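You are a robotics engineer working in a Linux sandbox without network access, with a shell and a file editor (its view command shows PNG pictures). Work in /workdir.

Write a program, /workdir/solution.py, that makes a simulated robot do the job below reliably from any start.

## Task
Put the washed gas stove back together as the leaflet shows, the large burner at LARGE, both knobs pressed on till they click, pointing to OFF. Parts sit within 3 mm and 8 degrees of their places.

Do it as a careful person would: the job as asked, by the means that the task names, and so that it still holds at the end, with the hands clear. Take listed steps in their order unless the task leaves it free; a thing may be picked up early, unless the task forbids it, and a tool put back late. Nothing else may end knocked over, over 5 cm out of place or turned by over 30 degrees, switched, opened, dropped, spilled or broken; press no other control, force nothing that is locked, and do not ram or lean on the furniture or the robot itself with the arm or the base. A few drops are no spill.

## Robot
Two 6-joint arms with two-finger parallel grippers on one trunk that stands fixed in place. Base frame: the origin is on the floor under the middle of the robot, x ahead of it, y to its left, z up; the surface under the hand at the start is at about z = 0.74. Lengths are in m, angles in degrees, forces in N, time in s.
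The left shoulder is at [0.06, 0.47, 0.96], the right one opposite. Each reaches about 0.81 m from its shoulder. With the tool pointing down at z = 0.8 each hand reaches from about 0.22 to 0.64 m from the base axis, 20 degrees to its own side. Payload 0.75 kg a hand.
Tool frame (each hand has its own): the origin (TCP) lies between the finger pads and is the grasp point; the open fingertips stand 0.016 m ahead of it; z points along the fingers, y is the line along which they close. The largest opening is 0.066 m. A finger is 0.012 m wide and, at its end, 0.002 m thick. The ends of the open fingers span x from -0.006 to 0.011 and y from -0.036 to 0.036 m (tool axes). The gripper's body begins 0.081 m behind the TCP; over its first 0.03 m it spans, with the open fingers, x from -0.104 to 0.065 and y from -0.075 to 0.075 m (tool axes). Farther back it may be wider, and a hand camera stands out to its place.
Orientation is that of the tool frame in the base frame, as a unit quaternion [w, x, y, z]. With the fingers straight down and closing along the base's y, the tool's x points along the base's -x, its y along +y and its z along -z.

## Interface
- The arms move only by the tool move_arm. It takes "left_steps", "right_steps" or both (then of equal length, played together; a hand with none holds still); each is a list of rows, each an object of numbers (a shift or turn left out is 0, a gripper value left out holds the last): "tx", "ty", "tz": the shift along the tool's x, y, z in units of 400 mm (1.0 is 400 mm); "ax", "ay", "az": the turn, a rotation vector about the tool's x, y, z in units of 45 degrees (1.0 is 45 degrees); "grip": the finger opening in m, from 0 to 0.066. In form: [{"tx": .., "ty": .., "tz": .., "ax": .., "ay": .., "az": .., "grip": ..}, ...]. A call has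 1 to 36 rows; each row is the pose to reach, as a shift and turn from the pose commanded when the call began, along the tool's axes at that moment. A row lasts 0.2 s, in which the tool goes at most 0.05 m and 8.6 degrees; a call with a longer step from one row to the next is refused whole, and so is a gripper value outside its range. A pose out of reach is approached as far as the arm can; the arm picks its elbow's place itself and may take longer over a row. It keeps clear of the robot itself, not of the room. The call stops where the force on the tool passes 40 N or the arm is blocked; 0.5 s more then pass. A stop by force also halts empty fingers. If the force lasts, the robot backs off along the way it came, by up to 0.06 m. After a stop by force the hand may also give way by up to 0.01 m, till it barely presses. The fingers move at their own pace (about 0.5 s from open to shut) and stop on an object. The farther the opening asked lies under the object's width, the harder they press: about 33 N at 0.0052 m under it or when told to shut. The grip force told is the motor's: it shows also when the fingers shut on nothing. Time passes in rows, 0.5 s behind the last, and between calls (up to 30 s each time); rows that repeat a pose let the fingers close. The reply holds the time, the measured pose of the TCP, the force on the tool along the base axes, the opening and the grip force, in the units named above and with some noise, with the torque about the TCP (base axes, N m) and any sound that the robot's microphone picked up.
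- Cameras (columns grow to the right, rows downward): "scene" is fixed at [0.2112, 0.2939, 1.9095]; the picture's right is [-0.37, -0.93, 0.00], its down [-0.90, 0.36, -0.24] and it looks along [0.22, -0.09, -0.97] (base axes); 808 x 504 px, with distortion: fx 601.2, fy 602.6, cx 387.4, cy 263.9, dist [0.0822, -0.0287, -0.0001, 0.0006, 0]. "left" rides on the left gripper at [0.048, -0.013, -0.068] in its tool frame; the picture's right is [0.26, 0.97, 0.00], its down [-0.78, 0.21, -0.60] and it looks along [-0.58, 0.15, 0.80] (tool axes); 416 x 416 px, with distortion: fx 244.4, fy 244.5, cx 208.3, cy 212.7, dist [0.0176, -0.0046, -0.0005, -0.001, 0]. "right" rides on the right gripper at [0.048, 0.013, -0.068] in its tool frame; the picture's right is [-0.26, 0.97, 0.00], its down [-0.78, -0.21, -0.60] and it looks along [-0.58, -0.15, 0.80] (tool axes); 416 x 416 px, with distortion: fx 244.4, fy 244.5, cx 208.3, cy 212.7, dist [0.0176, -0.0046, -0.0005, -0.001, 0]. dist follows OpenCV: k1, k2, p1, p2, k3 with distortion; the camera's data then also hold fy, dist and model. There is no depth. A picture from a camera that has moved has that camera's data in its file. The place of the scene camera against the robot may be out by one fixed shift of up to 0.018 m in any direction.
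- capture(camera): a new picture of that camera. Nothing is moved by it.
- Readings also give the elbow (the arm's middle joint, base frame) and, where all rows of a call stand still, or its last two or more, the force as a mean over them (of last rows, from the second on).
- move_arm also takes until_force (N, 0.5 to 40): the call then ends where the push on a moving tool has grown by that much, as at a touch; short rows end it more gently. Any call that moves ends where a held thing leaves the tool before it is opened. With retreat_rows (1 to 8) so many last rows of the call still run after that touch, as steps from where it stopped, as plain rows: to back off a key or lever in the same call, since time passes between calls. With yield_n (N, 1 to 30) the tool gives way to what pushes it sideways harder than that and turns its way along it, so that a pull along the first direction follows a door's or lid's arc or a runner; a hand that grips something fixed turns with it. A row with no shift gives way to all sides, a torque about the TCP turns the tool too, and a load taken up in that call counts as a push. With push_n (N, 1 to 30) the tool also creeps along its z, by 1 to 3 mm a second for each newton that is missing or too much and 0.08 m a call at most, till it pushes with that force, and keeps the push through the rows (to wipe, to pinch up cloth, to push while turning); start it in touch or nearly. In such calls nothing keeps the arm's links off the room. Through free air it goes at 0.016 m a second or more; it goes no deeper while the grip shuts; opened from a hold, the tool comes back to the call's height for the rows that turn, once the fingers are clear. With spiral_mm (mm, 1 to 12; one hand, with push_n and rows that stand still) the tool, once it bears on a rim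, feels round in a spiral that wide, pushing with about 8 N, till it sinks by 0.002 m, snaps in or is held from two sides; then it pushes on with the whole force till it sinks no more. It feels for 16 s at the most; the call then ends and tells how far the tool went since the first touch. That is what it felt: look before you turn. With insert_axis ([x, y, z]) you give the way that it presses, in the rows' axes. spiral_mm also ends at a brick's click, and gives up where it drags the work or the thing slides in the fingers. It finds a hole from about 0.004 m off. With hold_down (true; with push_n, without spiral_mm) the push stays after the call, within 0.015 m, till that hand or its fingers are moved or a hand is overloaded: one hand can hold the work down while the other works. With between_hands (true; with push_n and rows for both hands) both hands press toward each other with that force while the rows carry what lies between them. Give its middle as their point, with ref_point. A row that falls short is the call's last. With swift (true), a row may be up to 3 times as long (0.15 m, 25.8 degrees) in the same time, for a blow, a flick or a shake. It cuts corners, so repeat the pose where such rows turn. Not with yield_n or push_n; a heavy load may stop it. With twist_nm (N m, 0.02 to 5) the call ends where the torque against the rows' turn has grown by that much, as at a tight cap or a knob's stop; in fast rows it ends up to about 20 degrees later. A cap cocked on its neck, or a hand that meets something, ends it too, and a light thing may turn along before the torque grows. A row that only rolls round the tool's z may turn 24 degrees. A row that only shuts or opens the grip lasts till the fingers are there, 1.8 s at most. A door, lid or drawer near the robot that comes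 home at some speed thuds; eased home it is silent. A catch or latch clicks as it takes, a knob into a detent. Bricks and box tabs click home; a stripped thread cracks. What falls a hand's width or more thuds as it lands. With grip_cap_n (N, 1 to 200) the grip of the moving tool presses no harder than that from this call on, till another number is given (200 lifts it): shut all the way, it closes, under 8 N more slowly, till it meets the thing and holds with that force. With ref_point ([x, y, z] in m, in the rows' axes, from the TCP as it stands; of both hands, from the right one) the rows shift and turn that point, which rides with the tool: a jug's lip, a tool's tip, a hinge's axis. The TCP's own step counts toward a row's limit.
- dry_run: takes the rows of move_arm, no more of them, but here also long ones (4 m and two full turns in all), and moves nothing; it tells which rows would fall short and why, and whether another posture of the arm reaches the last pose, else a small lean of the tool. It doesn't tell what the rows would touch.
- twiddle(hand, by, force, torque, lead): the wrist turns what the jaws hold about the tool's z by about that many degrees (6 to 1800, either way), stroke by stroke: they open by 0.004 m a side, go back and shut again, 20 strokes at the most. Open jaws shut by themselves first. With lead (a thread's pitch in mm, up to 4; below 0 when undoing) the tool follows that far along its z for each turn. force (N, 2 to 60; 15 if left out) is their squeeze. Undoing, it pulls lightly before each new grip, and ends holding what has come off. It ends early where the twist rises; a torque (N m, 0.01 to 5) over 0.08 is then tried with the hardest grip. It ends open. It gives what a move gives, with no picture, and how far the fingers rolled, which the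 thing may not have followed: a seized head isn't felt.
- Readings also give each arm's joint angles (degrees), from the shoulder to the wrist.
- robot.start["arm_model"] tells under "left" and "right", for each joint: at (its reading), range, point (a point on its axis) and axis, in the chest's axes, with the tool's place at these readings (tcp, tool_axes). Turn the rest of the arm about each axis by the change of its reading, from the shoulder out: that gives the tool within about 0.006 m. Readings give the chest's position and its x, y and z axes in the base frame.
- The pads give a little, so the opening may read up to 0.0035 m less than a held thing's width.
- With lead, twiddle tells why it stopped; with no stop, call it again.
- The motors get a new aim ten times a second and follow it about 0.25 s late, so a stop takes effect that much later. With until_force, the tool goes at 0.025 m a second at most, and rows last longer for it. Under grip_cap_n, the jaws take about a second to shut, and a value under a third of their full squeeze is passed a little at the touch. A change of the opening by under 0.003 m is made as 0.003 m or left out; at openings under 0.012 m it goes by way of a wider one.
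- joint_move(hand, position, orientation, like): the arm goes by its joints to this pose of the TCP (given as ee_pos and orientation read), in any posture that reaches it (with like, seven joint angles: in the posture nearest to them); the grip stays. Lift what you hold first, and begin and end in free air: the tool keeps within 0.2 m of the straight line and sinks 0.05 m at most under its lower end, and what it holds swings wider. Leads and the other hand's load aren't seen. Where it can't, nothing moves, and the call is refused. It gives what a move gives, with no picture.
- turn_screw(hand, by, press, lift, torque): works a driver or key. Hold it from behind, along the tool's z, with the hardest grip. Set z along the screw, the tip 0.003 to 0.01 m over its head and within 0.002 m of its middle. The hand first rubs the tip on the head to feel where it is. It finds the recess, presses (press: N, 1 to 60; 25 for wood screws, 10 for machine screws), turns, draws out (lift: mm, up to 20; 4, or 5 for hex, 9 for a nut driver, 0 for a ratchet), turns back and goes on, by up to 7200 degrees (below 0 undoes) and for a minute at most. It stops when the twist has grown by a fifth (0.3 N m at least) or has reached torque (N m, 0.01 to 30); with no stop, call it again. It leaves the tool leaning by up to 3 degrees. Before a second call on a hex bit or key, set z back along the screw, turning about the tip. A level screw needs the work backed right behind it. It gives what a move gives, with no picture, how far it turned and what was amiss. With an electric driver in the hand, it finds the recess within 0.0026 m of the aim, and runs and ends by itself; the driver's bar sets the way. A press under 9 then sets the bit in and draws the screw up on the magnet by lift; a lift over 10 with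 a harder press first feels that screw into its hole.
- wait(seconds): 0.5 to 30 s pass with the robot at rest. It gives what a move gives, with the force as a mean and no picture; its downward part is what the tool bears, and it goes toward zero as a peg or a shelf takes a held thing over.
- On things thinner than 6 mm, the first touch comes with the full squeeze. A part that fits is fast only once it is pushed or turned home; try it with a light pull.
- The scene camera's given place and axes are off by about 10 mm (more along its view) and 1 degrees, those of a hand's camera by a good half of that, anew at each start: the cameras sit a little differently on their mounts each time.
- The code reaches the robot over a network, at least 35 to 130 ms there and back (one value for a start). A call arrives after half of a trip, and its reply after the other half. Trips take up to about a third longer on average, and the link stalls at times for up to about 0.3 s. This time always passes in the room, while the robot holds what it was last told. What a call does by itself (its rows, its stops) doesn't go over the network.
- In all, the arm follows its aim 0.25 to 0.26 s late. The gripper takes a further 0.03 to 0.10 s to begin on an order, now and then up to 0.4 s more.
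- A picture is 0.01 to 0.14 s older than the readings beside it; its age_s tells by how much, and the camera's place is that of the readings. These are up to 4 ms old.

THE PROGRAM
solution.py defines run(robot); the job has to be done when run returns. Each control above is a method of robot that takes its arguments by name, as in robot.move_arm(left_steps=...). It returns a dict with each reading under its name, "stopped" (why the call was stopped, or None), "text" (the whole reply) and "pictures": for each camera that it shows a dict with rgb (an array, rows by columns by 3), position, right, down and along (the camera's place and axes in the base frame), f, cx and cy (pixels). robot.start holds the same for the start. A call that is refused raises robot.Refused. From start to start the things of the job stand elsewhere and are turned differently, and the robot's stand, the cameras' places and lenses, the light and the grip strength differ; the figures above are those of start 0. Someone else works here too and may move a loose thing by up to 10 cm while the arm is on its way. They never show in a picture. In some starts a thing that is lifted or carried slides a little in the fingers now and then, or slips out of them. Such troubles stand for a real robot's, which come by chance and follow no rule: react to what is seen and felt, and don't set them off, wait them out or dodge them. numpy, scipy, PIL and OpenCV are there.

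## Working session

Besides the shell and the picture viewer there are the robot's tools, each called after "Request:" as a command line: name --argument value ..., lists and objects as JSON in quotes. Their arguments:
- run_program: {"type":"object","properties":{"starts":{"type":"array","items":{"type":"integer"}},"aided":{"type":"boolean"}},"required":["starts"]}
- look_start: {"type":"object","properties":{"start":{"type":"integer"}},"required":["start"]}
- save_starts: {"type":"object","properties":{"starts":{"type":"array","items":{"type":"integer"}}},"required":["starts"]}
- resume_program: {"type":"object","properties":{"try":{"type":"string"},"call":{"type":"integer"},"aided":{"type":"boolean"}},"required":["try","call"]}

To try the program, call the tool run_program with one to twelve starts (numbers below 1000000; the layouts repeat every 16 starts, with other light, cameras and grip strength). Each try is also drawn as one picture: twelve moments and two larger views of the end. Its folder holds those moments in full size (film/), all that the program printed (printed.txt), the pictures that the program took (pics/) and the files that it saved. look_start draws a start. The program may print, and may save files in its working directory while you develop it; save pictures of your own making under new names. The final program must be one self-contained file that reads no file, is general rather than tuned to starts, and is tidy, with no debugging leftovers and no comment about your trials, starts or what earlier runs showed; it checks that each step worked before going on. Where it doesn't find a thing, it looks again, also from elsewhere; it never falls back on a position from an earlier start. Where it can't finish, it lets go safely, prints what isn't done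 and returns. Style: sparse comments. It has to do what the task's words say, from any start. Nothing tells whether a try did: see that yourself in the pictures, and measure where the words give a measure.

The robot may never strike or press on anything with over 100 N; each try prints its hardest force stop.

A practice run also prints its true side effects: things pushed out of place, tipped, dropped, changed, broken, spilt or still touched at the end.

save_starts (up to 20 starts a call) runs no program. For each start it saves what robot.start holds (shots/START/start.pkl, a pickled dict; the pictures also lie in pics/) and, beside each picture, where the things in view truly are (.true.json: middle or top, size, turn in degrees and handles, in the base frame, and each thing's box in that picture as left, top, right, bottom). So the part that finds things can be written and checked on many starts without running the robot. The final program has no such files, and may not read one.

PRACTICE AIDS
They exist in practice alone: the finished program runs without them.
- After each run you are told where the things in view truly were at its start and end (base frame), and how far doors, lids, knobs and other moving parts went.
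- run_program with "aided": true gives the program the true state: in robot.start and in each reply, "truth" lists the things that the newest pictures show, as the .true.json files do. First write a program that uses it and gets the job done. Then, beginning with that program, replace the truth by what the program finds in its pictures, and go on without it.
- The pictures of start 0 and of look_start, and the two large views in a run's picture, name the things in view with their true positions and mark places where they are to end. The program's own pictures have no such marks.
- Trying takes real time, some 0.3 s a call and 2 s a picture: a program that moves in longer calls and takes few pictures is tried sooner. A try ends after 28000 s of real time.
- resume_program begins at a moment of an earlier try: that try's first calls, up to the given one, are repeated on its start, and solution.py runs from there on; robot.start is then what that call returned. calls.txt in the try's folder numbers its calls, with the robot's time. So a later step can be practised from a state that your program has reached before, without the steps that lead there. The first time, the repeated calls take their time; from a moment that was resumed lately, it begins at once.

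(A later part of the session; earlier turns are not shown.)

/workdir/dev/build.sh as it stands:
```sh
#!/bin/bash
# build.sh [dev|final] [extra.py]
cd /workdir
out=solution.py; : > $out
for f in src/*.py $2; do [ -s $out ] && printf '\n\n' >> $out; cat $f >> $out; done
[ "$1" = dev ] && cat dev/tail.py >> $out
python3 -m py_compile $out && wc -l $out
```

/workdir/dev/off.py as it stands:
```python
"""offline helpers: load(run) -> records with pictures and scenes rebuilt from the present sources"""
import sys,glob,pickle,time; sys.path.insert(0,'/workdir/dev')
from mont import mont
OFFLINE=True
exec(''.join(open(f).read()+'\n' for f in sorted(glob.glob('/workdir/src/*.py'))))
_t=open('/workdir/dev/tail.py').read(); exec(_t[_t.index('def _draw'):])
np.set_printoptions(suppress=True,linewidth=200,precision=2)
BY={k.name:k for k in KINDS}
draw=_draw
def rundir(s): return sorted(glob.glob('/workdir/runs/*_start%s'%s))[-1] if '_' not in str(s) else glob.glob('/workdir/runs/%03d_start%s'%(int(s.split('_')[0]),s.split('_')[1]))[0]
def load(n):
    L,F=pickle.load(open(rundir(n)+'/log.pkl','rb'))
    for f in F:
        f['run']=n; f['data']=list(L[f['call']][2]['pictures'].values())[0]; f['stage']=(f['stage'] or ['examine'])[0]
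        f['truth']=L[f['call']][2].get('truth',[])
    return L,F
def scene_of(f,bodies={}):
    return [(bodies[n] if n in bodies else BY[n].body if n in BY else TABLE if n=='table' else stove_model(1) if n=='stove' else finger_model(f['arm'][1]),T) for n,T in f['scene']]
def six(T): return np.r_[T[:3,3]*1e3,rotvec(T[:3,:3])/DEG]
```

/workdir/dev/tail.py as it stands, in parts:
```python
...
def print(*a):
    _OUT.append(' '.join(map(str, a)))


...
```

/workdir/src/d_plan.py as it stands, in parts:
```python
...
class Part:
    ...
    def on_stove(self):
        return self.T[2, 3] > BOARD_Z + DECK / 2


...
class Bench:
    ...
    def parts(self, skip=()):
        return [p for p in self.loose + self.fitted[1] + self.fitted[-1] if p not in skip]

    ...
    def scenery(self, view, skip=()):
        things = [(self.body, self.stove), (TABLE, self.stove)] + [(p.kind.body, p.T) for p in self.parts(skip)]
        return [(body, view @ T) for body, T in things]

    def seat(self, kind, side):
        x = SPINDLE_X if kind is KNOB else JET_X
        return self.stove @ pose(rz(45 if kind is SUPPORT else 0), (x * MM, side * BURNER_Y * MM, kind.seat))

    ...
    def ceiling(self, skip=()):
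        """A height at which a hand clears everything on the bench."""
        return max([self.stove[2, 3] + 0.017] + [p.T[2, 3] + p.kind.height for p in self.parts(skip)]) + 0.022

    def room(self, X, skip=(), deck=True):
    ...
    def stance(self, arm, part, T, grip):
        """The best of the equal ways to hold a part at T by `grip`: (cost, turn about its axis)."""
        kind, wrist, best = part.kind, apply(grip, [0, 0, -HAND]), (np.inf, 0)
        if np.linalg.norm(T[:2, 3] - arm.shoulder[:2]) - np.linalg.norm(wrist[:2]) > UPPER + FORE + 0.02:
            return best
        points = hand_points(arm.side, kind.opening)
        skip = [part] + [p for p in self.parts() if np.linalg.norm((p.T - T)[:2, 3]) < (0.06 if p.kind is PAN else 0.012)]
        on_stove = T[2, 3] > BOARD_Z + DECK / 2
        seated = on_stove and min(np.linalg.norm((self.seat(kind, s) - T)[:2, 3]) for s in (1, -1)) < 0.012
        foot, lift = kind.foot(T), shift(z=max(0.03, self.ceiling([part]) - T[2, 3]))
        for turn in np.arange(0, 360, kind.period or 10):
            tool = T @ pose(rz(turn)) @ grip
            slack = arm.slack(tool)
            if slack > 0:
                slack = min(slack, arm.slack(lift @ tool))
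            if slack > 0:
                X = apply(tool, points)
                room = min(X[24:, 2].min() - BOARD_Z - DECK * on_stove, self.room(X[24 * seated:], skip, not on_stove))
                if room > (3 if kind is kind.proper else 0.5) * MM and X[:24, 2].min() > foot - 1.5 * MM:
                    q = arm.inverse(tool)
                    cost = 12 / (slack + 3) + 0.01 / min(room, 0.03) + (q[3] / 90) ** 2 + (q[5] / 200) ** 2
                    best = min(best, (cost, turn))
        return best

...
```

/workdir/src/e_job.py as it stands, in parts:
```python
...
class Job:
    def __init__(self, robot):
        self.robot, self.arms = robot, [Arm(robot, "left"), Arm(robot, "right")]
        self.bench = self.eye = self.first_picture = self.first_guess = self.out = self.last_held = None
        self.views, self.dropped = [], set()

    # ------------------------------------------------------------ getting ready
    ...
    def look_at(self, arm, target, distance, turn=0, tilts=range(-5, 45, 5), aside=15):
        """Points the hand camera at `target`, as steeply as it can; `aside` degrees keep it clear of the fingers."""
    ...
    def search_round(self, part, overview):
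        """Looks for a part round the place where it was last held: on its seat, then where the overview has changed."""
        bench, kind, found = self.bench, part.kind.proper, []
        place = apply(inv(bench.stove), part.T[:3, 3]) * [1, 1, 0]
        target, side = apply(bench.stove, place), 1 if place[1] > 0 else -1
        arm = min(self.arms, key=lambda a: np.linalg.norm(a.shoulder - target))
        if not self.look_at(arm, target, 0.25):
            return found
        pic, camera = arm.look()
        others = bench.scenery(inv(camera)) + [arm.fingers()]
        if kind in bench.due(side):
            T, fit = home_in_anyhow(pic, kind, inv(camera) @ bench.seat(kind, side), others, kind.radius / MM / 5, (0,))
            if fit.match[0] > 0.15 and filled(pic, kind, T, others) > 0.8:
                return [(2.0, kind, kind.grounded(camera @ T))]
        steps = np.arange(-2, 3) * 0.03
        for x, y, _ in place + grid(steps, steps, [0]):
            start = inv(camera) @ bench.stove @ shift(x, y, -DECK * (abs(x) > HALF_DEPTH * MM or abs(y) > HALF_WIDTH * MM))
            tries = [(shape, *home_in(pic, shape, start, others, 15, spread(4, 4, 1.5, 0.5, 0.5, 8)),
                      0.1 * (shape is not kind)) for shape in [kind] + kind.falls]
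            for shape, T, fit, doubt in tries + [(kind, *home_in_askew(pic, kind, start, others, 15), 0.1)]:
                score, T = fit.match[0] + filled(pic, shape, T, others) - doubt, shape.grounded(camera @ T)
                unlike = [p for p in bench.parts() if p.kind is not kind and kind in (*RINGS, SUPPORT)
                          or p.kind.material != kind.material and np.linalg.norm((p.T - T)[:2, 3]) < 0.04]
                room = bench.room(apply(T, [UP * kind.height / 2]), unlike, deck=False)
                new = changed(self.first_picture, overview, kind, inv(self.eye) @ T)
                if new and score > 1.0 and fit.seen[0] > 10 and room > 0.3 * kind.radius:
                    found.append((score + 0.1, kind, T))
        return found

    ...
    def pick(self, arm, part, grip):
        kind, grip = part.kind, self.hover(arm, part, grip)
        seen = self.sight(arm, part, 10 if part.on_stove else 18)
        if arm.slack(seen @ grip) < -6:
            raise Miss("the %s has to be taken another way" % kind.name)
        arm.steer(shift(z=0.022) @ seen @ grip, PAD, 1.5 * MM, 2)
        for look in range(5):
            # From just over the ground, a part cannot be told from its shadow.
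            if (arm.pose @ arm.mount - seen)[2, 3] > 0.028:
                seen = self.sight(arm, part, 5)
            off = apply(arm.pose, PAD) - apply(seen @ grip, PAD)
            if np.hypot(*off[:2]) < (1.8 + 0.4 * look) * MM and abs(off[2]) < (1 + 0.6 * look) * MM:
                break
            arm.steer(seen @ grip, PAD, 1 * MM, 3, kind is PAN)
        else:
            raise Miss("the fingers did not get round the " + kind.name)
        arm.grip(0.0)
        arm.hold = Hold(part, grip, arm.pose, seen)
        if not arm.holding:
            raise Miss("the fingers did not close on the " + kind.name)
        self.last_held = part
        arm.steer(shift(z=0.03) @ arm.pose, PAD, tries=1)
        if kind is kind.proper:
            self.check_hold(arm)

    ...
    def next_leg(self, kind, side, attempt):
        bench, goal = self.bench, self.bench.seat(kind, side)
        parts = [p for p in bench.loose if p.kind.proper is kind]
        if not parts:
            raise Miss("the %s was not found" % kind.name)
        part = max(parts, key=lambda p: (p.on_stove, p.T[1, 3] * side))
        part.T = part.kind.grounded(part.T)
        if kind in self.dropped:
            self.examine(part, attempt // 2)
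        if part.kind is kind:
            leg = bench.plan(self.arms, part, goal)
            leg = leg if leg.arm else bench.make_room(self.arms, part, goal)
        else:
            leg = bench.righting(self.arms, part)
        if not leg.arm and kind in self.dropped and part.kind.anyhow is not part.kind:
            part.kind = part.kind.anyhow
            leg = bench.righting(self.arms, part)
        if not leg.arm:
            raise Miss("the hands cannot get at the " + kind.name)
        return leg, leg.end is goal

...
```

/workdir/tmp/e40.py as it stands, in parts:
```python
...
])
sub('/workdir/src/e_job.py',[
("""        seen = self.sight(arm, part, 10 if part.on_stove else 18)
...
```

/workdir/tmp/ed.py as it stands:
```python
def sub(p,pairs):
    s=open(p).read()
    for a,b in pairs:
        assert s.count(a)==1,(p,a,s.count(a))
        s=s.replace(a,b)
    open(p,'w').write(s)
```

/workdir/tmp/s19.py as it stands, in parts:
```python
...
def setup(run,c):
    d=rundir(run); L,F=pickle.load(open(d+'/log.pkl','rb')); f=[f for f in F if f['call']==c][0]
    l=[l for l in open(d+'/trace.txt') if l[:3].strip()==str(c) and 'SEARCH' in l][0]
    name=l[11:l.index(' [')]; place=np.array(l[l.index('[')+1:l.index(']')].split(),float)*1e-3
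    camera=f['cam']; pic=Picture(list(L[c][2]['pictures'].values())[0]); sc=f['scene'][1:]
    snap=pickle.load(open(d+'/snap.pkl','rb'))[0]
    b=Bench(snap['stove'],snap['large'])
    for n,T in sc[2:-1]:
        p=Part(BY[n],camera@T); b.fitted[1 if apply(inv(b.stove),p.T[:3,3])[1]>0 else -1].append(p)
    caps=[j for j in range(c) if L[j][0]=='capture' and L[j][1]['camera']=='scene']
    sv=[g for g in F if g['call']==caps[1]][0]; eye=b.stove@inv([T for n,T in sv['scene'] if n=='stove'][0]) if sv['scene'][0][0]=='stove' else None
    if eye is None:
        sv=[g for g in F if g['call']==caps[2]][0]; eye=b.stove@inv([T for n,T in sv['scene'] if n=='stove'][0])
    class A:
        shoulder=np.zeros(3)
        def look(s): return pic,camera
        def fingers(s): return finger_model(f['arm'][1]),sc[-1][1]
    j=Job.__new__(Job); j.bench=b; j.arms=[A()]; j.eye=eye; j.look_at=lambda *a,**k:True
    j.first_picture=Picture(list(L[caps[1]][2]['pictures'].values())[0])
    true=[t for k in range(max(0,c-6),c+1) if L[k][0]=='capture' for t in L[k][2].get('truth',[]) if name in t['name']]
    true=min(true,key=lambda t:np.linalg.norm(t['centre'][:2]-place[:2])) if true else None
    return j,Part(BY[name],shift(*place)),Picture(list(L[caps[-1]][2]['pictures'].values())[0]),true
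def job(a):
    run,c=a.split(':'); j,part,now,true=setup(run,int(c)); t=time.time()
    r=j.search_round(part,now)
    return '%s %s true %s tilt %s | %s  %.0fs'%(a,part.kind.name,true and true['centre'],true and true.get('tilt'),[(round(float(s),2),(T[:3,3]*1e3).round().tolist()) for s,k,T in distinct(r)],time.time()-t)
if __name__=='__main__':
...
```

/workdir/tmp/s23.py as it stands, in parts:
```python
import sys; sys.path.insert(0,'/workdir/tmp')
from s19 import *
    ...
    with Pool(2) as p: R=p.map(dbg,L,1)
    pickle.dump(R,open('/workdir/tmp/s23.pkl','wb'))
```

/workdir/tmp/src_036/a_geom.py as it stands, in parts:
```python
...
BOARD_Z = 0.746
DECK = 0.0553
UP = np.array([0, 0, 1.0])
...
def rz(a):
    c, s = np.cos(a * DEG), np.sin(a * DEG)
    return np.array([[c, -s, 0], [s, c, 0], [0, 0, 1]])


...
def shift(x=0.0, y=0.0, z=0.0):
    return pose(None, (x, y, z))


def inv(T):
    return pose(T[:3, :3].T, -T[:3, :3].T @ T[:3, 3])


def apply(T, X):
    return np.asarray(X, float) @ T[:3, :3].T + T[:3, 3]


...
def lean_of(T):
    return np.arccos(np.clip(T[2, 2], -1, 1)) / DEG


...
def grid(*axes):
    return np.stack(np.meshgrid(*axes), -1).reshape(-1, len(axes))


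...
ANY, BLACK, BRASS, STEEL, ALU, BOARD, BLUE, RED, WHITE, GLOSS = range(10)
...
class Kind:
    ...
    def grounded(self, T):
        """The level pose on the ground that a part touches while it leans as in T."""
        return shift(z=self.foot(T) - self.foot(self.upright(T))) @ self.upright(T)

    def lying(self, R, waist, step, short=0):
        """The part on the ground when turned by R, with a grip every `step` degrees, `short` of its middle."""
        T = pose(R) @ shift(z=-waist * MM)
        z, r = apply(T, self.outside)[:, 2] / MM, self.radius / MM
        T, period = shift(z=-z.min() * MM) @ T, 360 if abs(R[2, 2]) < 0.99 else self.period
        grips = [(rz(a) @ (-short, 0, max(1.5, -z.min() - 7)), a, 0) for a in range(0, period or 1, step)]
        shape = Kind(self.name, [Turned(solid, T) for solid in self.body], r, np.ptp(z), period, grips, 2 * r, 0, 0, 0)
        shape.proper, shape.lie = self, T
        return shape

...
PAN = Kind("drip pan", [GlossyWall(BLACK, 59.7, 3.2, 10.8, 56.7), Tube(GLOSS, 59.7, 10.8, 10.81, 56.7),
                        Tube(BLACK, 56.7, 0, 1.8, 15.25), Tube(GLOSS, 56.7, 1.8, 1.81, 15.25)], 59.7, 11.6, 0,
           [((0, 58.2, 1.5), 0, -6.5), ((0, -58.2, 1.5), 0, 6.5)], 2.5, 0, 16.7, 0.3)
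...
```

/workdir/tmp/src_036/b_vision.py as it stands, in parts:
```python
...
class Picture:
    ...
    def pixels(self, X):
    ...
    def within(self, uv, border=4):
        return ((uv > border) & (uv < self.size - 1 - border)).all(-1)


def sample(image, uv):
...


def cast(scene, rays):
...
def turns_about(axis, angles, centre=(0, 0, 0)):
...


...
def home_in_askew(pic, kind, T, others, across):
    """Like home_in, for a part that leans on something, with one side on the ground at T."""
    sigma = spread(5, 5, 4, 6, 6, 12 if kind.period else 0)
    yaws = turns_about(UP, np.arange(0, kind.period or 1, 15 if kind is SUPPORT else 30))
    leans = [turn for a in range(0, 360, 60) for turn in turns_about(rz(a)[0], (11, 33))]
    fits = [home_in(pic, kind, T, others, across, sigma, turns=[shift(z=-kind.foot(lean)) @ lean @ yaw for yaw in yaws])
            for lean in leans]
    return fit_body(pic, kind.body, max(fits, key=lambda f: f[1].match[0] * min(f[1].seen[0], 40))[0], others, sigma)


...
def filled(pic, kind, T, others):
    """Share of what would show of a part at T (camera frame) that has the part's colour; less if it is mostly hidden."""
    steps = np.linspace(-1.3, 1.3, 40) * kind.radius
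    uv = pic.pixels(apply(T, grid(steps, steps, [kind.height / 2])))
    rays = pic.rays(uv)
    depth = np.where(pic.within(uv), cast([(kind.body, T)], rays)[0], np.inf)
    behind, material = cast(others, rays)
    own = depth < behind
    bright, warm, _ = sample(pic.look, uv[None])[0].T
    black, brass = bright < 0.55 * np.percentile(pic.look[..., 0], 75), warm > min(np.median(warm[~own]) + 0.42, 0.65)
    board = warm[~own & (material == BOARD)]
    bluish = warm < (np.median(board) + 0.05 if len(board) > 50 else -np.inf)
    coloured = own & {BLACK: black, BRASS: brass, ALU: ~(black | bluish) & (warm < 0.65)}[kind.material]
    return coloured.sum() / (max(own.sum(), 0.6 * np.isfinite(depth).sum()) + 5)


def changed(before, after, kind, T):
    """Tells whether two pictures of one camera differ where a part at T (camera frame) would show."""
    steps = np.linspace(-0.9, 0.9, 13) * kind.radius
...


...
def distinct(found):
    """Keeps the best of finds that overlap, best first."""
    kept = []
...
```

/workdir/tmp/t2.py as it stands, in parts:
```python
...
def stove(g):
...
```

```bash
cd /workdir; cat /tmp/bash_jobs.1000/b3a242b6e36d/stderr; cat > tmp/s24.py <<'EOF'
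import sys; sys.path.insert(0,'/workdir/tmp')
from s19 import *
R=pickle.load(open('/workdir/tmp/s23.pkl','rb'))
def feats(pic,shape,T,others):
    steps = np.linspace(-1.3, 1.3, 40) * shape.radius
    uv = pic.pixels(apply(T, grid(steps, steps, [shape.height / 2])))
    rays = pic.rays(uv)
    depth = np.where(pic.within(uv), cast([(shape.body, T)], rays)[0], np.inf)
    behind, material = cast(others, rays)
    own = depth < behind
    st=own&(material==STEEL)
    L=sample(pic.look, uv[None])[0]
    around=~own&(material==STEEL)&pic.within(uv)
    if st.sum()<10 or around.sum()<10: return st.sum()/max(own.sum(),1),-1
    ref=np.median(L[around],0)
    return st.sum()/max(own.sum(),1), (np.linalg.norm(L[st]-ref,axis=1)>0.12).mean()
def ch(j,now,kind,T):
    steps = np.linspace(-0.9, 0.9, 13) * kind.radius
    X=apply(inv(j.eye)@T, grid(steps, steps, [kind.height / 2]))
    uv = now.pixels(X)[None]
    d=np.linalg.norm(sample(now.look, uv) - sample(j.first_picture.look, uv), axis=-1)[0]
    m=np.isin(cast(j.bench.scenery(inv(j.eye)),X/X[:,2:])[1],(STEEL,BOARD))
    return d.mean(),m.mean(),(d[m].mean() if m.any() else -1),(np.median(d[m]) if m.any() else -1)
def job(r):
    a,H=r; run,c=a.split(':'); j,part,now,true=setup(run,int(c)); bench=j.bench; kind=part.kind; arm=j.arms[0]
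    pic,camera=arm.look(); others = bench.scenery(inv(camera)) + [arm.fingers()]
    found=[];info={}
    for s,T,m,seen,doubt in H:
        shape=([kind]+kind.falls)[s]
        if m<0.1: continue
        fl=filled(pic,shape,T,others); G=shape.grounded(camera@T)
        unlike = [p for p in bench.parts() if p.kind.material != kind.material and np.linalg.norm((p.T - G)[:2, 3]) < 0.04]
        room = bench.room(apply(G, [UP * kind.height / 2]), unlike, deck=False)
        if m+fl-doubt>1 and seen>10 and room>0.3*kind.radius and changed(j.first_picture,now,kind,inv(j.eye)@G):
            found.append((m+fl-doubt+0.1,kind,G)); info[id(G)]=(s,m,seen,fl,lean_of(camera@T),*feats(pic,shape,T,others),*ch(j,now,kind,G))
    out=['%s %s true %s tilt %s'%(a,kind.name,true and true['centre'],true and true.get('tilt'))]
    for sc,k,G in distinct(found)[:4]:
        d=np.linalg.norm(G[:2,3]-true['centre'][:2])*1e3 if true else -1
        out.append('   %s %.2f d %3.0f'%('REAL' if d<18 else 'gh  ',sc,d)+' sh %d m %.2f/%3d fl %.2f lean %2.0f | steel %.2f diff %.2f | ch %.2f mask %.2f mean %.3f med %.3f'%info[id(G)])
    return '\n'.join(out)
with Pool(2) as p:
    for l in p.imap(job,R): print(l)
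EOF
time OMP_NUM_THREADS=1 OPENBLAS_NUM_THREADS=1 python3 tmp/s24.py
```

```text
real	12m45.498s
user	24m46.835s
sys	0m14.718s
034_5614:123 large burner base true [0.43, -0.06, 0.761] tilt 0
   REAL 2.00 d   3 sh 0 m 0.94/ 98 fl 0.96 lean  0 | steel 0.00 diff -1.00 | ch 0.29 mask 1.00 mean 0.285 med 0.255
034_5614:189 small burner base true [0.526, 0.045, 0.816] tilt 0
   REAL 1.94 d   3 sh 0 m 0.91/ 30 fl 0.93 lean  0 | steel 1.00 diff 0.34 | ch 0.16 mask 1.00 mean 0.161 med 0.095
   gh   1.40 d  56 sh 2 m 0.44/ 10 fl 0.96 lean  0 | steel 0.98 diff 0.17 | ch 0.07 mask 0.92 mean 0.074 med 0.073
   gh   1.33 d  55 sh 2 m 0.41/ 10 fl 0.92 lean  0 | steel 0.94 diff 0.22 | ch 0.15 mask 0.97 mean 0.123 med 0.051
   gh   1.32 d  35 sh 0 m 0.48/ 36 fl 0.84 lean 31 | steel 0.87 diff 0.29 | ch 0.09 mask 0.94 mean 0.089 med 0.055
034_5615:165 large burner base true [0.557, 0.216, 0.816] tilt 0
   REAL 1.96 d   4 sh 0 m 0.92/ 32 fl 0.95 lean  0 | steel 1.00 diff 0.29 | ch 0.14 mask 1.00 mean 0.140 med 0.086
   gh   1.40 d  54 sh 1 m 0.43/ 11 fl 0.97 lean  0 | steel 0.97 diff 0.05 | ch 0.13 mask 0.96 mean 0.108 med 0.079
   gh   1.30 d  82 sh 0 m 0.27/ 48 fl 0.93 lean  0 | steel 0.93 diff 0.32 | ch 0.07 mask 0.93 mean 0.075 med 0.056
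   gh   1.21 d  77 sh 0 m 0.23/ 27 fl 0.98 lean 30 | steel 0.99 diff 0.06 | ch 0.08 mask 0.93 mean 0.033 med 0.020
034_5615:249 small burner base true [0.427, 0.161, 0.761] tilt 0
   gh   1.36 d 172 sh 2 m 0.41/ 28 fl 0.95 lean  0 | steel 0.97 diff 0.11 | ch 0.43 mask 0.65 mean 0.166 med 0.124
   gh   1.24 d  98 sh 0 m 0.27/ 42 fl 0.97 lean 34 | steel 0.96 diff 0.28 | ch 0.05 mask 0.97 mean 0.055 med 0.045
   gh   1.22 d 123 sh 0 m 0.25/ 37 fl 0.97 lean 35 | steel 0.99 diff 0.62 | ch 0.10 mask 0.99 mean 0.092 med 0.047
   gh   1.15 d 133 sh 0 m 0.18/ 38 fl 0.97 lean 29 | steel 1.00 diff 0.26 | ch 0.06 mask 0.99 mean 0.058 med 0.033
034_5616:129 large burner base true [0.612, 0.235, 0.823] tilt 14
   REAL 1.81 d   4 sh 0 m 0.90/ 93 fl 0.91 lean 13 | steel 0.04 diff 0.39 | ch 0.31 mask 0.05 mean 0.466 med 0.471
   gh   1.59 d  75 sh 1 m 0.60/ 10 fl 0.99 lean  0 | steel 0.99 diff 0.41 | ch 0.10 mask 0.95 mean 0.070 med 0.029
   gh   1.31 d  70 sh 1 m 0.37/ 17 fl 0.94 lean  0 | steel 0.85 diff 0.07 | ch 0.08 mask 0.95 mean 0.041 med 0.012
   gh   1.28 d  91 sh 0 m 0.38/ 58 fl 0.90 lean 37 | steel 0.19 diff 0.00 | ch 0.12 mask 0.44 mean 0.092 med 0.039
034_5616:141 large burner base true [0.612, 0.235, 0.823] tilt 14
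   REAL 1.81 d   4 sh 0 m 0.91/ 93 fl 0.90 lean 13 | steel 0.05 diff 0.44 | ch 0.32 mask 0.05 mean 0.426 med 0.408
   gh   1.72 d  76 sh 1 m 0.73/ 11 fl 0.99 lean  0 | steel 1.00 diff 0.48 | ch 0.08 mask 0.95 mean 0.060 med 0.027
   gh   1.47 d  64 sh 0 m 0.47/ 35 fl 1.00 lean 39 | steel 1.00 diff 0.01 | ch 0.12 mask 0.89 mean 0.046 med 0.014
   gh   1.46 d  99 sh 0 m 0.47/ 56 fl 0.99 lean 36 | steel 0.21 diff 0.01 | ch 0.12 mask 0.51 mean 0.057 med 0.028
034_5616:207 small burner base true [0.481, 0.17, 0.816] tilt 0
   REAL 1.73 d   3 sh 0 m 0.81/ 59 fl 0.92 lean 10 | steel 0.87 diff 0.46 | ch 0.19 mask 0.85 mean 0.176 med 0.109
   gh   1.31 d  38 sh 1 m 0.31/ 15 fl 0.99 lean  0 | steel 0.93 diff 0.12 | ch 0.09 mask 0.85 mean 0.093 med 0.069
   gh   1.24 d  34 sh 2 m 0.25/ 23 fl 0.99 lean  0 | steel 1.00 diff 0.05 | ch 0.07 mask 1.00 mean 0.066 med 0.042
   gh   1.12 d  98 sh 0 m 0.28/ 14 fl 0.85 lean 14 | steel 0.90 diff 0.17 | ch 0.21 mask 0.88 mean 0.106 med 0.064
034_5617:147 large burner base true [0.543, 0.188, 0.816] tilt 0
   REAL 1.97 d   5 sh 0 m 0.92/ 32 fl 0.95 lean  0 | steel 1.00 diff 0.31 | ch 0.15 mask 1.00 mean 0.146 med 0.093
   gh   1.76 d  73 sh 2 m 0.77/ 13 fl 0.99 lean  0 | steel 1.00 diff 0.15 | ch 0.26 mask 0.87 mean 0.140 med 0.072
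   gh   1.37 d  58 sh 2 m 0.39/ 10 fl 0.98 lean  0 | steel 0.97 diff 0.09 | ch 0.16 mask 0.93 mean 0.104 med 0.068
   gh   1.26 d  62 sh 0 m 0.27/ 35 fl 0.99 lean 34 | steel 1.00 diff 0.27 | ch 0.05 mask 1.00 mean 0.053 med 0.037
034_5617:193 small burner base true [0.568, 0.093, 0.819] tilt 0
   REAL 1.82 d   6 sh 0 m 0.94/ 70 fl 0.79 lean  0 | steel 0.00 diff -1.00 | ch 0.34 mask 0.02 mean 0.443 med 0.446
   gh   1.76 d  97 sh 0 m 0.76/ 11 fl 0.99 lean 38 | steel 0.99 diff 0.13 | ch 0.11 mask 0.92 mean 0.048 med 0.024
   gh   1.61 d  83 sh 1 m 0.62/ 10 fl 0.99 lean  0 | steel 0.99 diff 0.07 | ch 0.08 mask 0.99 mean 0.069 med 0.039
   gh   1.59 d  57 sh 2 m 0.62/ 11 fl 0.96 lean  0 | steel 0.98 diff 0.08 | ch 0.28 mask 0.82 mean 0.133 med 0.092
034_5617:210 small burner base true [0.568, 0.093, 0.819] tilt 0
   REAL 1.82 d   5 sh 0 m 0.93/ 71 fl 0.79 lean  0 | steel 0.00 diff -1.00 | ch 0.34 mask 0.00 mean -1.000 med -1.000
   gh   1.77 d  98 sh 0 m 0.77/ 10 fl 0.99 lean 38 | steel 0.99 diff 0.15 | ch 0.10 mask 0.94 mean 0.054 med 0.026
   gh   1.44 d  81 sh 0 m 0.45/ 34 fl 1.00 lean 41 | steel 0.69 diff 0.22 | ch 0.06 mask 1.00 mean 0.063 med 0.046
   gh   1.42 d  69 sh 0 m 0.45/ 10 fl 0.97 lean 10 | steel 0.96 diff 0.03 | ch 0.05 mask 1.00 mean 0.052 med 0.041
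034_5619:498 large burner base true [0.574, 0.005, 0.816] tilt 0
   REAL 1.94 d   4 sh 0 m 0.91/ 28 fl 0.93 lean  0 | steel 0.97 diff 0.27 | ch 0.16 mask 0.96 mean 0.142 med 0.112
   gh   1.32 d  41 sh 0 m 0.33/ 29 fl 1.00 lean 38 | steel 1.00 diff 0.00 | ch 0.07 mask 1.00 mean 0.067 med 0.046
   gh   1.10 d  44 sh 0 m 0.36/ 30 fl 0.74 lean 35 | steel 0.66 diff 0.75 | ch 0.10 mask 0.91 mean 0.087 med 0.071
035_5614:119 large burner base true [0.431, -0.064, 0.761] tilt 0
   REAL 1.98 d   4 sh 0 m 0.93/ 98 fl 0.95 lean  0 | steel 0.00 diff -1.00 | ch 0.27 mask 1.00 mean 0.267 med 0.203
035_5614:192 small burner base true [0.528, 0.002, 0.817] tilt 5
   REAL 1.79 d   3 sh 0 m 0.90/ 34 fl 0.88 lean  9 | steel 0.97 diff 0.41 | ch 0.20 mask 0.94 mean 0.193 med 0.152
   gh   1.61 d  73 sh 2 m 0.63/ 19 fl 0.98 lean  0 | steel 0.99 diff 0.06 | ch 0.31 mask 0.76 mean 0.122 med 0.064
   gh   1.42 d  38 sh 0 m 0.34/ 42 fl 0.98 lean  0 | steel 0.99 diff 0.27 | ch 0.05 mask 1.00 mean 0.055 med 0.040
   gh   1.28 d  54 sh 0 m 0.28/ 27 fl 1.00 lean 42 | steel 1.00 diff 0.20 | ch 0.06 mask 1.00 mean 0.058 med 0.034
035_5616:109 large burner base true [0.613, 0.233, 0.823] tilt 15
   REAL 1.81 d   7 sh 0 m 0.90/ 89 fl 0.91 lean 13 | steel 0.07 diff 0.15 | ch 0.27 mask 0.07 mean 0.331 med 0.320
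   gh   1.49 d  66 sh 2 m 0.54/ 19 fl 0.96 lean  0 | steel 0.91 diff 0.06 | ch 0.12 mask 0.84 mean 0.054 med 0.015
   gh   1.45 d  76 sh 1 m 0.47/ 10 fl 0.99 lean  0 | steel 0.99 diff 0.40 | ch 0.10 mask 0.93 mean 0.062 med 0.029
   gh   1.24 d  91 sh 0 m 0.33/ 57 fl 0.91 lean 37 | steel 0.19 diff 0.00 | ch 0.11 mask 0.43 mean 0.079 med 0.040
035_5616:157 small burner base true [0.481, 0.168, 0.816] tilt 0
   REAL 1.73 d   5 sh 0 m 0.80/ 57 fl 0.92 lean 10 | steel 0.87 diff 0.36 | ch 0.20 mask 0.85 mean 0.184 med 0.118
   gh   1.55 d  36 sh 2 m 0.56/ 22 fl 0.99 lean  0 | steel 0.85 diff 0.21 | ch 0.06 mask 0.85 mean 0.062 med 0.039
   gh   1.51 d  38 sh 2 m 0.51/ 21 fl 0.99 lean  0 | steel 0.86 diff 0.15 | ch 0.08 mask 0.88 mean 0.090 med 0.057
   gh   1.17 d  37 sh 2 m 0.18/ 23 fl 0.99 lean  0 | steel 1.00 diff 0.04 | ch 0.08 mask 1.00 mean 0.075 med 0.049
035_5617:162 large burner base true [0.539, 0.184, 0.816] tilt 0
   REAL 1.97 d   5 sh 0 m 0.92/ 33 fl 0.95 lean  0 | steel 1.00 diff 0.27 | ch 0.15 mask 1.00 mean 0.146 med 0.089
   gh   1.75 d  56 sh 1 m 0.76/ 13 fl 0.99 lean  0 | steel 0.99 diff 0.41 | ch 0.06 mask 1.00 mean 0.056 med 0.033
   gh   1.72 d  66 sh 2 m 0.74/ 22 fl 0.99 lean  0 | steel 1.00 diff 0.10 | ch 0.27 mask 0.87 mean 0.158 med 0.103
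   gh   1.31 d  57 sh 2 m 0.36/ 22 fl 0.95 lean  0 | steel 0.97 diff 0.25 | ch 0.31 mask 0.80 mean 0.121 med 0.078
035_5617:213 small burner base true [0.571, 0.095, 0.819] tilt 0
   REAL 1.78 d   5 sh 0 m 0.94/ 69 fl 0.74 lean  0 | steel 0.01 diff -1.00 | ch 0.36 mask 0.01 mean 0.443 med 0.443
   gh   1.72 d  54 sh 2 m 0.74/ 10 fl 0.98 lean  0 | steel 0.99 diff 0.13 | ch 0.11 mask 1.00 mean 0.106 med 0.056
   gh   1.53 d  67 sh 2 m 0.56/ 10 fl 0.98 lean  0 | steel 0.98 diff 0.11 | ch 0.21 mask 0.89 mean 0.098 med 0.048
   gh   1.49 d  95 sh 0 m 0.49/ 28 fl 1.00 lean 39 | steel 1.00 diff 0.00 | ch 0.10 mask 0.92 mean 0.063 med 0.036
035_5618:315 large burner base true [0.501, 0.055, 0.817] tilt 3
   gh   1.42 d  67 sh 2 m 0.48/ 10 fl 0.94 lean  0 | steel 0.99 diff 0.28 | ch 0.13 mask 0.93 mean 0.076 med 0.038
   gh   1.39 d  29 sh 2 m 0.42/ 12 fl 0.98 lean  0 | steel 0.98 diff 0.21 | ch 0.09 mask 0.92 mean 0.084 med 0.059
   gh   1.30 d  77 sh 0 m 0.22/ 36 fl 0.98 lean  0 | steel 0.98 diff 0.05 | ch 0.07 mask 0.96 mean 0.047 med 0.026
   gh   1.17 d  39 sh 2 m 0.27/ 11 fl 0.90 lean  0 | steel 0.99 diff 0.26 | ch 0.22 mask 0.88 mean 0.158 med 0.139
035_5618:328 large burner base true [0.501, 0.055, 0.817] tilt 3
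   gh   1.31 d  75 sh 0 m 0.22/ 34 fl 0.98 lean  0 | steel 0.99 diff 0.05 | ch 0.07 mask 0.96 mean 0.044 med 0.028
   gh   1.30 d  49 sh 2 m 0.35/ 30 fl 0.95 lean  0 | steel 0.96 diff 0.06 | ch 0.05 mask 0.96 mean 0.055 med 0.027
   gh   1.27 d  29 sh 1 m 0.28/ 24 fl 0.99 lean  0 | steel 0.84 diff 0.40 | ch 0.13 mask 0.86 mean 0.103 med 0.070
   gh   1.17 d  90 sh 0 m 0.23/ 16 fl 0.84 lean  0 | steel 0.90 diff 0.18 | ch 0.10 mask 0.92 mean 0.040 med 0.020
035_5618:608 small burner base true [0.506, 0.54, 0.761] tilt 0
   REAL 1.83 d   5 sh 0 m 0.80/ 82 fl 0.93 lean  0 | steel 0.00 diff -1.00 | ch 0.32 mask 1.00 mean 0.318 med 0.328
035_5619:194 large burner base true [0.386, -0.145, 0.761] tilt 180
035_5619:213 large burner base true [0.386, -0.145, 0.761] tilt 180
035_5619:445 large burner base true [0.461, -0.036, 0.761] tilt 0
   REAL 1.83 d   4 sh 0 m 0.77/ 88 fl 0.95 lean  0 | steel 0.00 diff -1.00 | ch 0.59 mask 1.00 mean 0.594 med 0.495
035_5620:197 small burner base true [0.596, -0.06, 0.823] tilt 15
   gh   1.58 d  45 sh 2 m 0.61/ 13 fl 0.97 lean  0 | steel 0.98 diff 0.15 | ch 0.18 mask 0.91 mean 0.126 med 0.067
   REAL 1.51 d   2 sh 0 m 0.86/ 91 fl 0.65 lean 14 | steel 0.01 diff -1.00 | ch 0.31 mask 0.00 mean -1.000 med -1.000
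   gh   1.49 d  43 sh 2 m 0.53/ 11 fl 0.96 lean  0 | steel 0.96 diff 0.24 | ch 0.31 mask 0.79 mean 0.176 med 0.092
   gh   1.40 d  77 sh 0 m 0.40/ 18 fl 1.00 lean 35 | steel 1.00 diff 0.00 | ch 0.17 mask 0.82 mean 0.049 med 0.033
036_5622:142 large burner base true [0.598, 0.221, 0.827] tilt 61
   gh   1.67 d 108 sh 0 m 0.70/ 14 fl 0.98 lean 46 | steel 1.00 diff 0.55 | ch 0.09 mask 0.89 mean 0.019 med 0.009
   gh   1.64 d  91 sh 1 m 0.67/ 18 fl 0.97 lean  0 | steel 0.97 diff 0.16 | ch 0.11 mask 0.93 mean 0.048 med 0.021
   gh   1.47 d  75 sh 1 m 0.49/ 11 fl 0.99 lean  0 | steel 0.98 diff 0.47 | ch 0.12 mask 0.95 mean 0.076 med 0.036
   gh   1.42 d  84 sh 0 m 0.44/ 35 fl 0.98 lean 39 | steel 0.99 diff 0.06 | ch 0.13 mask 0.86 mean 0.042 med 0.014
036_5622:157 large burner base true [0.598, 0.221, 0.827] tilt 61
   gh   1.78 d 108 sh 0 m 0.79/ 21 fl 0.99 lean 46 | steel 1.00 diff 0.71 | ch 0.09 mask 0.89 mean 0.019 med 0.008
   gh   1.63 d  92 sh 1 m 0.64/ 18 fl 0.99 lean  0 | steel 0.99 diff 0.27 | ch 0.09 mask 0.95 mean 0.044 med 0.021
   gh   1.54 d  90 sh 0 m 0.54/ 37 fl 1.00 lean 39 | steel 0.98 diff 0.01 | ch 0.07 mask 0.92 mean 0.026 med 0.011
   gh   1.36 d  45 sh 2 m 0.41/ 42 fl 0.95 lean  0 | steel 0.94 diff 0.56 | ch 0.39 mask 0.67 mean 0.151 med 0.078
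036_5623:173 large burner base true [0.344, 0.026, 0.761] tilt 0
   REAL 2.03 d   2 sh 0 m 0.97/ 98 fl 0.96 lean  0 | steel 0.00 diff -1.00 | ch 0.35 mask 1.00 mean 0.352 med 0.355
036_5623:223 small burner base true [0.377, 0.295, 0.761] tilt 180
   gh   1.74 d 174 sh 0 m 0.75/ 10 fl 0.99 lean 31 | steel 0.99 diff 0.49 | ch 0.12 mask 0.95 mean 0.083 med 0.052
   gh   1.60 d 171 sh 2 m 0.62/ 12 fl 0.98 lean  0 | steel 0.97 diff 0.20 | ch 0.10 mask 0.95 mean 0.069 med 0.042
   gh   1.56 d 131 sh 2 m 0.58/ 14 fl 0.98 lean  0 | steel 0.94 diff 0.30 | ch 0.11 mask 0.96 mean 0.090 med 0.050
   gh   1.25 d 204 sh 0 m 0.34/ 25 fl 0.91 lean 36 | steel 0.88 diff 0.92 | ch 0.09 mask 0.92 mean 0.061 med 0.035
036_5624:184 large burner base true [0.511, 0.27, 0.816] tilt 0
   REAL 1.99 d   2 sh 0 m 0.94/ 49 fl 0.95 lean  0 | steel 0.88 diff 0.43 | ch 0.15 mask 0.92 mean 0.131 med 0.086
   gh   1.48 d  65 sh 2 m 0.49/ 23 fl 0.99 lean  0 | steel 0.97 diff 0.24 | ch 0.05 mask 0.98 mean 0.040 med 0.020
   gh   1.39 d  74 sh 2 m 0.42/ 12 fl 0.97 lean  0 | steel 0.97 diff 0.47 | ch 0.12 mask 0.95 mean 0.082 med 0.051
   gh   1.21 d  47 sh 2 m 0.24/ 46 fl 0.97 lean  0 | steel 0.98 diff 0.70 | ch 0.08 mask 0.92 mean 0.090 med 0.050
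036_5624:234 small burner base true [0.551, 0.02, 0.824] tilt 17
   REAL 1.74 d   1 sh 0 m 0.93/ 91 fl 0.82 lean 16 | steel 0.01 diff -1.00 | ch 0.30 mask 0.01 mean 0.367 med 0.367
   gh   1.67 d  50 sh 1 m 0.67/ 10 fl 0.99 lean  0 | steel 1.00 diff 0.12 | ch 0.12 mask 0.95 mean 0.083 med 0.050
   gh   1.47 d  51 sh 2 m 0.49/ 11 fl 0.98 lean  0 | steel 0.97 diff 0.17 | ch 0.17 mask 0.90 mean 0.101 med 0.046
   gh   1.39 d  77 sh 1 m 0.42/ 12 fl 0.97 lean  0 | steel 0.95 diff 0.12 | ch 0.07 mask 0.96 mean 0.050 med 0.030
real	0m34.092s
user	0m41.259s
sys	0m21.655s
```

```bash
cd /workdir; cat > tmp/e41.py <<'EOF'
import sys; sys.path.insert(0,'/workdir/tmp')
from ed import sub
sub('/workdir/src/b_vision.py',[
("""    return coloured.sum() / (max(own.sum(), 0.6 * np.isfinite(depth).sum()) + 5)
""","""    # The steel deck has the colour of aluminium itself.
    proof = np.where((material == STEEL) & (kind.material == ALU), 0.45, 1)
    return coloured @ proof / (max(own.sum(), 0.6 * np.isfinite(depth).sum()) + 5)
"""),
("""    leans = [turn for a in range(0, 360, 60) for turn in turns_about(rz(a)[0], (11, 33))]
""","""    leans = [turn for a in range(0, 360, 60) for turn in turns_about(rz(a)[0], (11, 33) + (48,) * (kind is PAN))]
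"""),
])
sub('/workdir/src/a_geom.py',[
("""    def lying(self, R, waist, step, short=0):
""","""    def settled(self, T):
        \"\"\"Like grounded, but a part that is too wide to fall over keeps a steep lean.\"\"\"
        return T if lean_of(T) > 14 and not self.proper.falls else self.grounded(T)

    def lying(self, R, waist, step, short=0):
"""),
])
sub('/workdir/src/d_plan.py',[
("""        return self.T[2, 3] > BOARD_Z + DECK / 2
""","""        return self.kind.foot(self.T) > BOARD_Z + DECK / 2
"""),
("""        return max([self.stove[2, 3] + 0.017] + [p.T[2, 3] + p.kind.height for p in self.parts(skip)]) + 0.022
""","""        tops = [apply(p.T, p.kind.outside)[:, 2].max() for p in self.parts(skip)]
        return max([self.stove[2, 3] + 0.017] + tops) + 0.022
"""),
("""        on_stove = T[2, 3] > BOARD_Z + DECK / 2
        seated = on_stove and min(np.linalg.norm((self.seat(kind, s) - T)[:2, 3]) for s in (1, -1)) < 0.012
        foot, lift = kind.foot(T), shift(z=max(0.03, self.ceiling([part]) - T[2, 3]))
""","""        foot, lift = kind.foot(T), shift(z=max(0.03, self.ceiling([part]) - T[2, 3]))
        on_stove = foot > BOARD_Z + DECK / 2
        seated = on_stove and min(np.linalg.norm((self.seat(kind, s) - T)[:2, 3]) for s in (1, -1)) < 0.012
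"""),
])
sub('/workdir/src/e_job.py',[
("""        self.views, self.dropped = [], set()
""","""        self.views, self.dropped, self.searches = [], set(), 0
"""),
("""        if not self.look_at(arm, target, 0.25):
            return found
""","""        self.searches += 1
        if not self.look_at(arm, target, 0.25, (-30, 0, 30)[self.searches % 3]):
            return found
"""),
("""                return [(2.0, kind, kind.grounded(camera @ T))]
""","""                return [(2.0, kind, kind.settled(camera @ T))]
"""),
("""                score, T = fit.match[0] + filled(pic, shape, T, others) - doubt, shape.grounded(camera @ T)
""","""                score, T = fit.match[0] + filled(pic, shape, T, others) - doubt, shape.settled(camera @ T)
"""),
("""        self.last_held = part
        arm.steer""","""        self.last_held, self.searches = part, 0
        arm.steer"""),
("""        part.T = part.kind.grounded(part.T)
        if kind in self.dropped:
""","""        part.T = part.kind.settled(part.T)
        if kind in self.dropped and lean_of(part.T) < 1:
"""),
])
EOF
python3 tmp/e41.py; sed -i 's/j.bench=b; j.arms/j.searches=0; j.bench=b; j.arms/' tmp/s19.py; grep -n "SEARCH" runs/036_start5626/trace.txt | head -3 | cut -c1-220;  grep -n "SEARCH pan" runs/036_start5622/trace.txt | head -3 | cut -c1-220; time OMP_NUM_THREADS=1 OPENBLAS_NUM_THREADS=1 python3 tmp/s19.py 036_5626:57 036_5622:457 036_5622:142 035_5620:197
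```

```text
24: 57 SEARCH drip pan [611.7 375.4 849.3] [(1.12, [629.0, 388.0, 746.0])]
31: 91 SEARCH drip pan [611.7 375.4 849.3] [(1.14, [631.0, 387.0, 746.0])]
38:124 SEARCH drip pan [611.7 375.4 849.3] [(1.15, [599.0, 389.0, 746.0])]
191:457 SEARCH pan support [562.2 -15.5 876.6] [(1.69, [557.0, -19.0, 800.0])]
197:493 SEARCH pan support [562.2 -15.5 876.6] [(1.72, [557.0, -19.0, 800.0])]
203:529 SEARCH pan support [562.2 -15.5 876.6] [(1.7, [557.0, -19.0, 800.0])]
036_5626:57 drip pan true [0.604, 0.398, 0.79] tilt 46 | [(1.41, [608.0, 398.0, 784.0])]  90s
036_5622:457 pan support true [0.552, -0.013, 0.855] tilt 22 | [(1.68, [565.0, -11.0, 826.0])]  170s
036_5622:142 large burner base true [0.598, 0.221, 0.827] tilt 61 | [(1.25, [601.0, 210.0, 802.0]), (1.18, [695.0, 208.0, 802.0]), (1.14, [657.0, 311.0, 798.0]), (1.11, [579.0, 310.0, 801.0])]  45s
035_5620:197 small burner base true [0.596, -0.06, 0.823] tilt 15 | [(1.5, [597.0, -59.0, 805.0])]  39s
real	3m0.516s
user	5m41.096s
sys	0m4.556s
```

```bash
cd /workdir; cp tmp/drop4.py tmp/drop5.py; cat >> tmp/drop5.py <<'EOF'
import time as _t0
_sv = Job.survey
def _survey(j):
    if _t0.process_time() > 1100: raise RuntimeError('cpu guard')
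    return _sv(j)
Job.survey = _survey
EOF
dev/build.sh dev tmp/drop5.py
```

```text
1933 solution.py
```

Request:
run_program --starts '[5626,5622]' --aided true

```text
start 5626: the program ran to its end; ended at 1863 s after 577 calls; force stops 0; side effects: none; picture: runs/037_start5626/film.png
truly, at the start (base frame, m): table-top gas stove middle [0.653, 0.177, 0.782], turned -90.0 degrees; drip pan middle [0.437, 0.514, 0.752], turned 99.0 degrees; large burner base middle [0.476, 0.012, 0.761], turned -90.0 degrees; large flame ring middle [0.476, 0.232, 0.752], turned -90.0 degrees; large burner cap middle [0.379, 0.37, 0.754], turned -162.0 degrees; pan support middle [0.736, 0.557, 0.776], turned 136.0 degrees; drip pan middle [0.483, -0.141, 0.752], turned -76.0 degrees; small burner base middle [0.577, 0.5, 0.761], turned -12.0 degrees; small flame ring middle [0.394, 0.136, 0.752], turned 106.0 degrees; small burner cap middle [0.383, -0.014, 0.754], turned -122.0 degrees; pan support middle [0.72, -0.162, 0.776], turned 34.0 degrees; stove knob middle [0.375, 0.297, 0.758], turned 93.0 degrees; stove knob middle [0.376, 0.073, 0.758], turned 149.0 degrees; blue work board middle [0.678, 0.177, 0.743], turned -90.0 degrees
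truly, at the end (base frame, m): table-top gas stove middle [0.653, 0.177, 0.782], turned -90.0 degrees; drip pan middle [0.675, 0.278, 0.807], turned 75.0 degrees; large burner base middle [0.676, 0.276, 0.819], turned -90.0 degrees; large flame ring middle [0.677, 0.277, 0.834], turned -130.0 degrees; large burner cap middle [0.677, 0.277, 0.842], turned -61.0 degrees; pan support middle [0.675, 0.277, 0.831], turned 90.0 degrees; drip pan middle [0.675, 0.077, 0.807], turned -33.0 degrees; small burner base middle [0.676, 0.078, 0.819], turned -12.0 degrees; small flame ring middle [0.676, 0.079, 0.834], turned -132.0 degrees; small burner cap middle [0.676, 0.08, 0.842], turned -152.0 degrees; pan support middle [0.639, 0.031, 0.855], turned 176.0 degrees; stove knob middle [0.375, 0.297, 0.758], turned 93.0 degrees; stove knob middle [0.376, 0.073, 0.758], turned 149.0 degrees; tomato carton middle [0.44, 0.761, 0.759], turned -4.0 degrees
547   MISS sight the pan support is not where it was m 0.24/369
Trying again: the pan support is not where it was
Trying again: the pan support was not found
Traceback (most recent call last):
  File "solution.py", line 1695, in do_step
    (_, part, arm, grip, end), last = self.next_leg(kind, side, attempt)
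                                      ~~~~~~~~~~
cpu 1248 s, pictures 191

start 5622: the program ran to its end; ended at 2639 s after 792 calls; force stops 0; side effects: none; picture: runs/037_start5622/film.png
truly, at the start (base frame, m): table-top gas stove middle [0.595, 0.147, 0.782], turned -91.0 degrees; drip pan middle [0.439, 0.536, 0.752], turned 129.0 degrees; large burner base middle [0.358, -0.055, 0.761], turned 177.0 degrees; large flame ring middle [0.418, 0.206, 0.752], turned -91.0 degrees; large burner cap middle [0.344, 0.344, 0.754], turned 76.0 degrees; pan support middle [0.683, 0.512, 0.776], turned 38.0 degrees; drip pan middle [0.379, -0.217, 0.752], turned 43.0 degrees; small burner base middle [0.421, 0.316, 0.761], turned -91.0 degrees; small flame ring middle [0.323, 0.018, 0.752], turned -105.0 degrees; small burner cap middle [0.348, 0.12, 0.754], turned 179.0 degrees; pan support middle [0.647, -0.156, 0.776], turned 169.0 degrees; stove knob middle [0.341, 0.242, 0.758], turned 130.0 degrees; stove knob middle [0.426, 0.023, 0.758], turned 88.0 degrees; blue work board middle [0.619, 0.147, 0.743], turned -91.0 degrees
truly, at the end (base frame, m): table-top gas stove middle [0.595, 0.147, 0.782], turned -91.0 degrees; drip pan middle [0.62, 0.247, 0.807], turned 16.0 degrees; large burner base middle [0.62, 0.246, 0.819], turned -19.0 degrees; large flame ring middle [0.62, 0.246, 0.834], turned -123.0 degrees; large burner cap middle [0.544, 0.252, 0.81], turned -10.0 degrees; pan support middle [0.683, 0.512, 0.776], turned 38.0 degrees; drip pan middle [0.615, 0.046, 0.807], turned 44.0 degrees; small burner base middle [0.615, 0.047, 0.819], turned 175.0 degrees; small flame ring middle [0.616, 0.047, 0.834], turned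 -135.0 degrees; small burner cap middle [0.616, 0.047, 0.842], turned 107.0 degrees; pan support middle [0.615, 0.047, 0.831], turned -91.0 degrees; stove knob middle [0.381, 0.256, 0.758], turned 151.0 degrees; stove knob middle [0.426, 0.023, 0.758], turned 88.0 degrees; blue work board middle [0.619, 0.147, 0.743], turned -91.0 degrees
truly, parts that move: brown carton right bottom flap turns from 90 (shut) to 0 (open) degrees: -0 at the start, -0 to -0 on the way, -0 at the end; brown carton back bottom flap turns from 90 (shut) to 0 (open) degrees: 0 at the start, 0 to 0 on the way, 0 at the end
Trying again: dropped
Trying again: dropped
Trying again: the left arm was stopped: stopped in row 6 (left hand): the held thing left the tool; the commanded pose is now the measured one
Traceback (most recent call last):
  File "solution.py", line 1702, in do_step
    self.fit_part(arm, part, side)
    ~~~~~~~~~~~~~^^^^^^^^^^^^^^^^^
  File "solution.py", line 1820, in g
    r = f(*a,
cpu 1310 s, pictures 263
```

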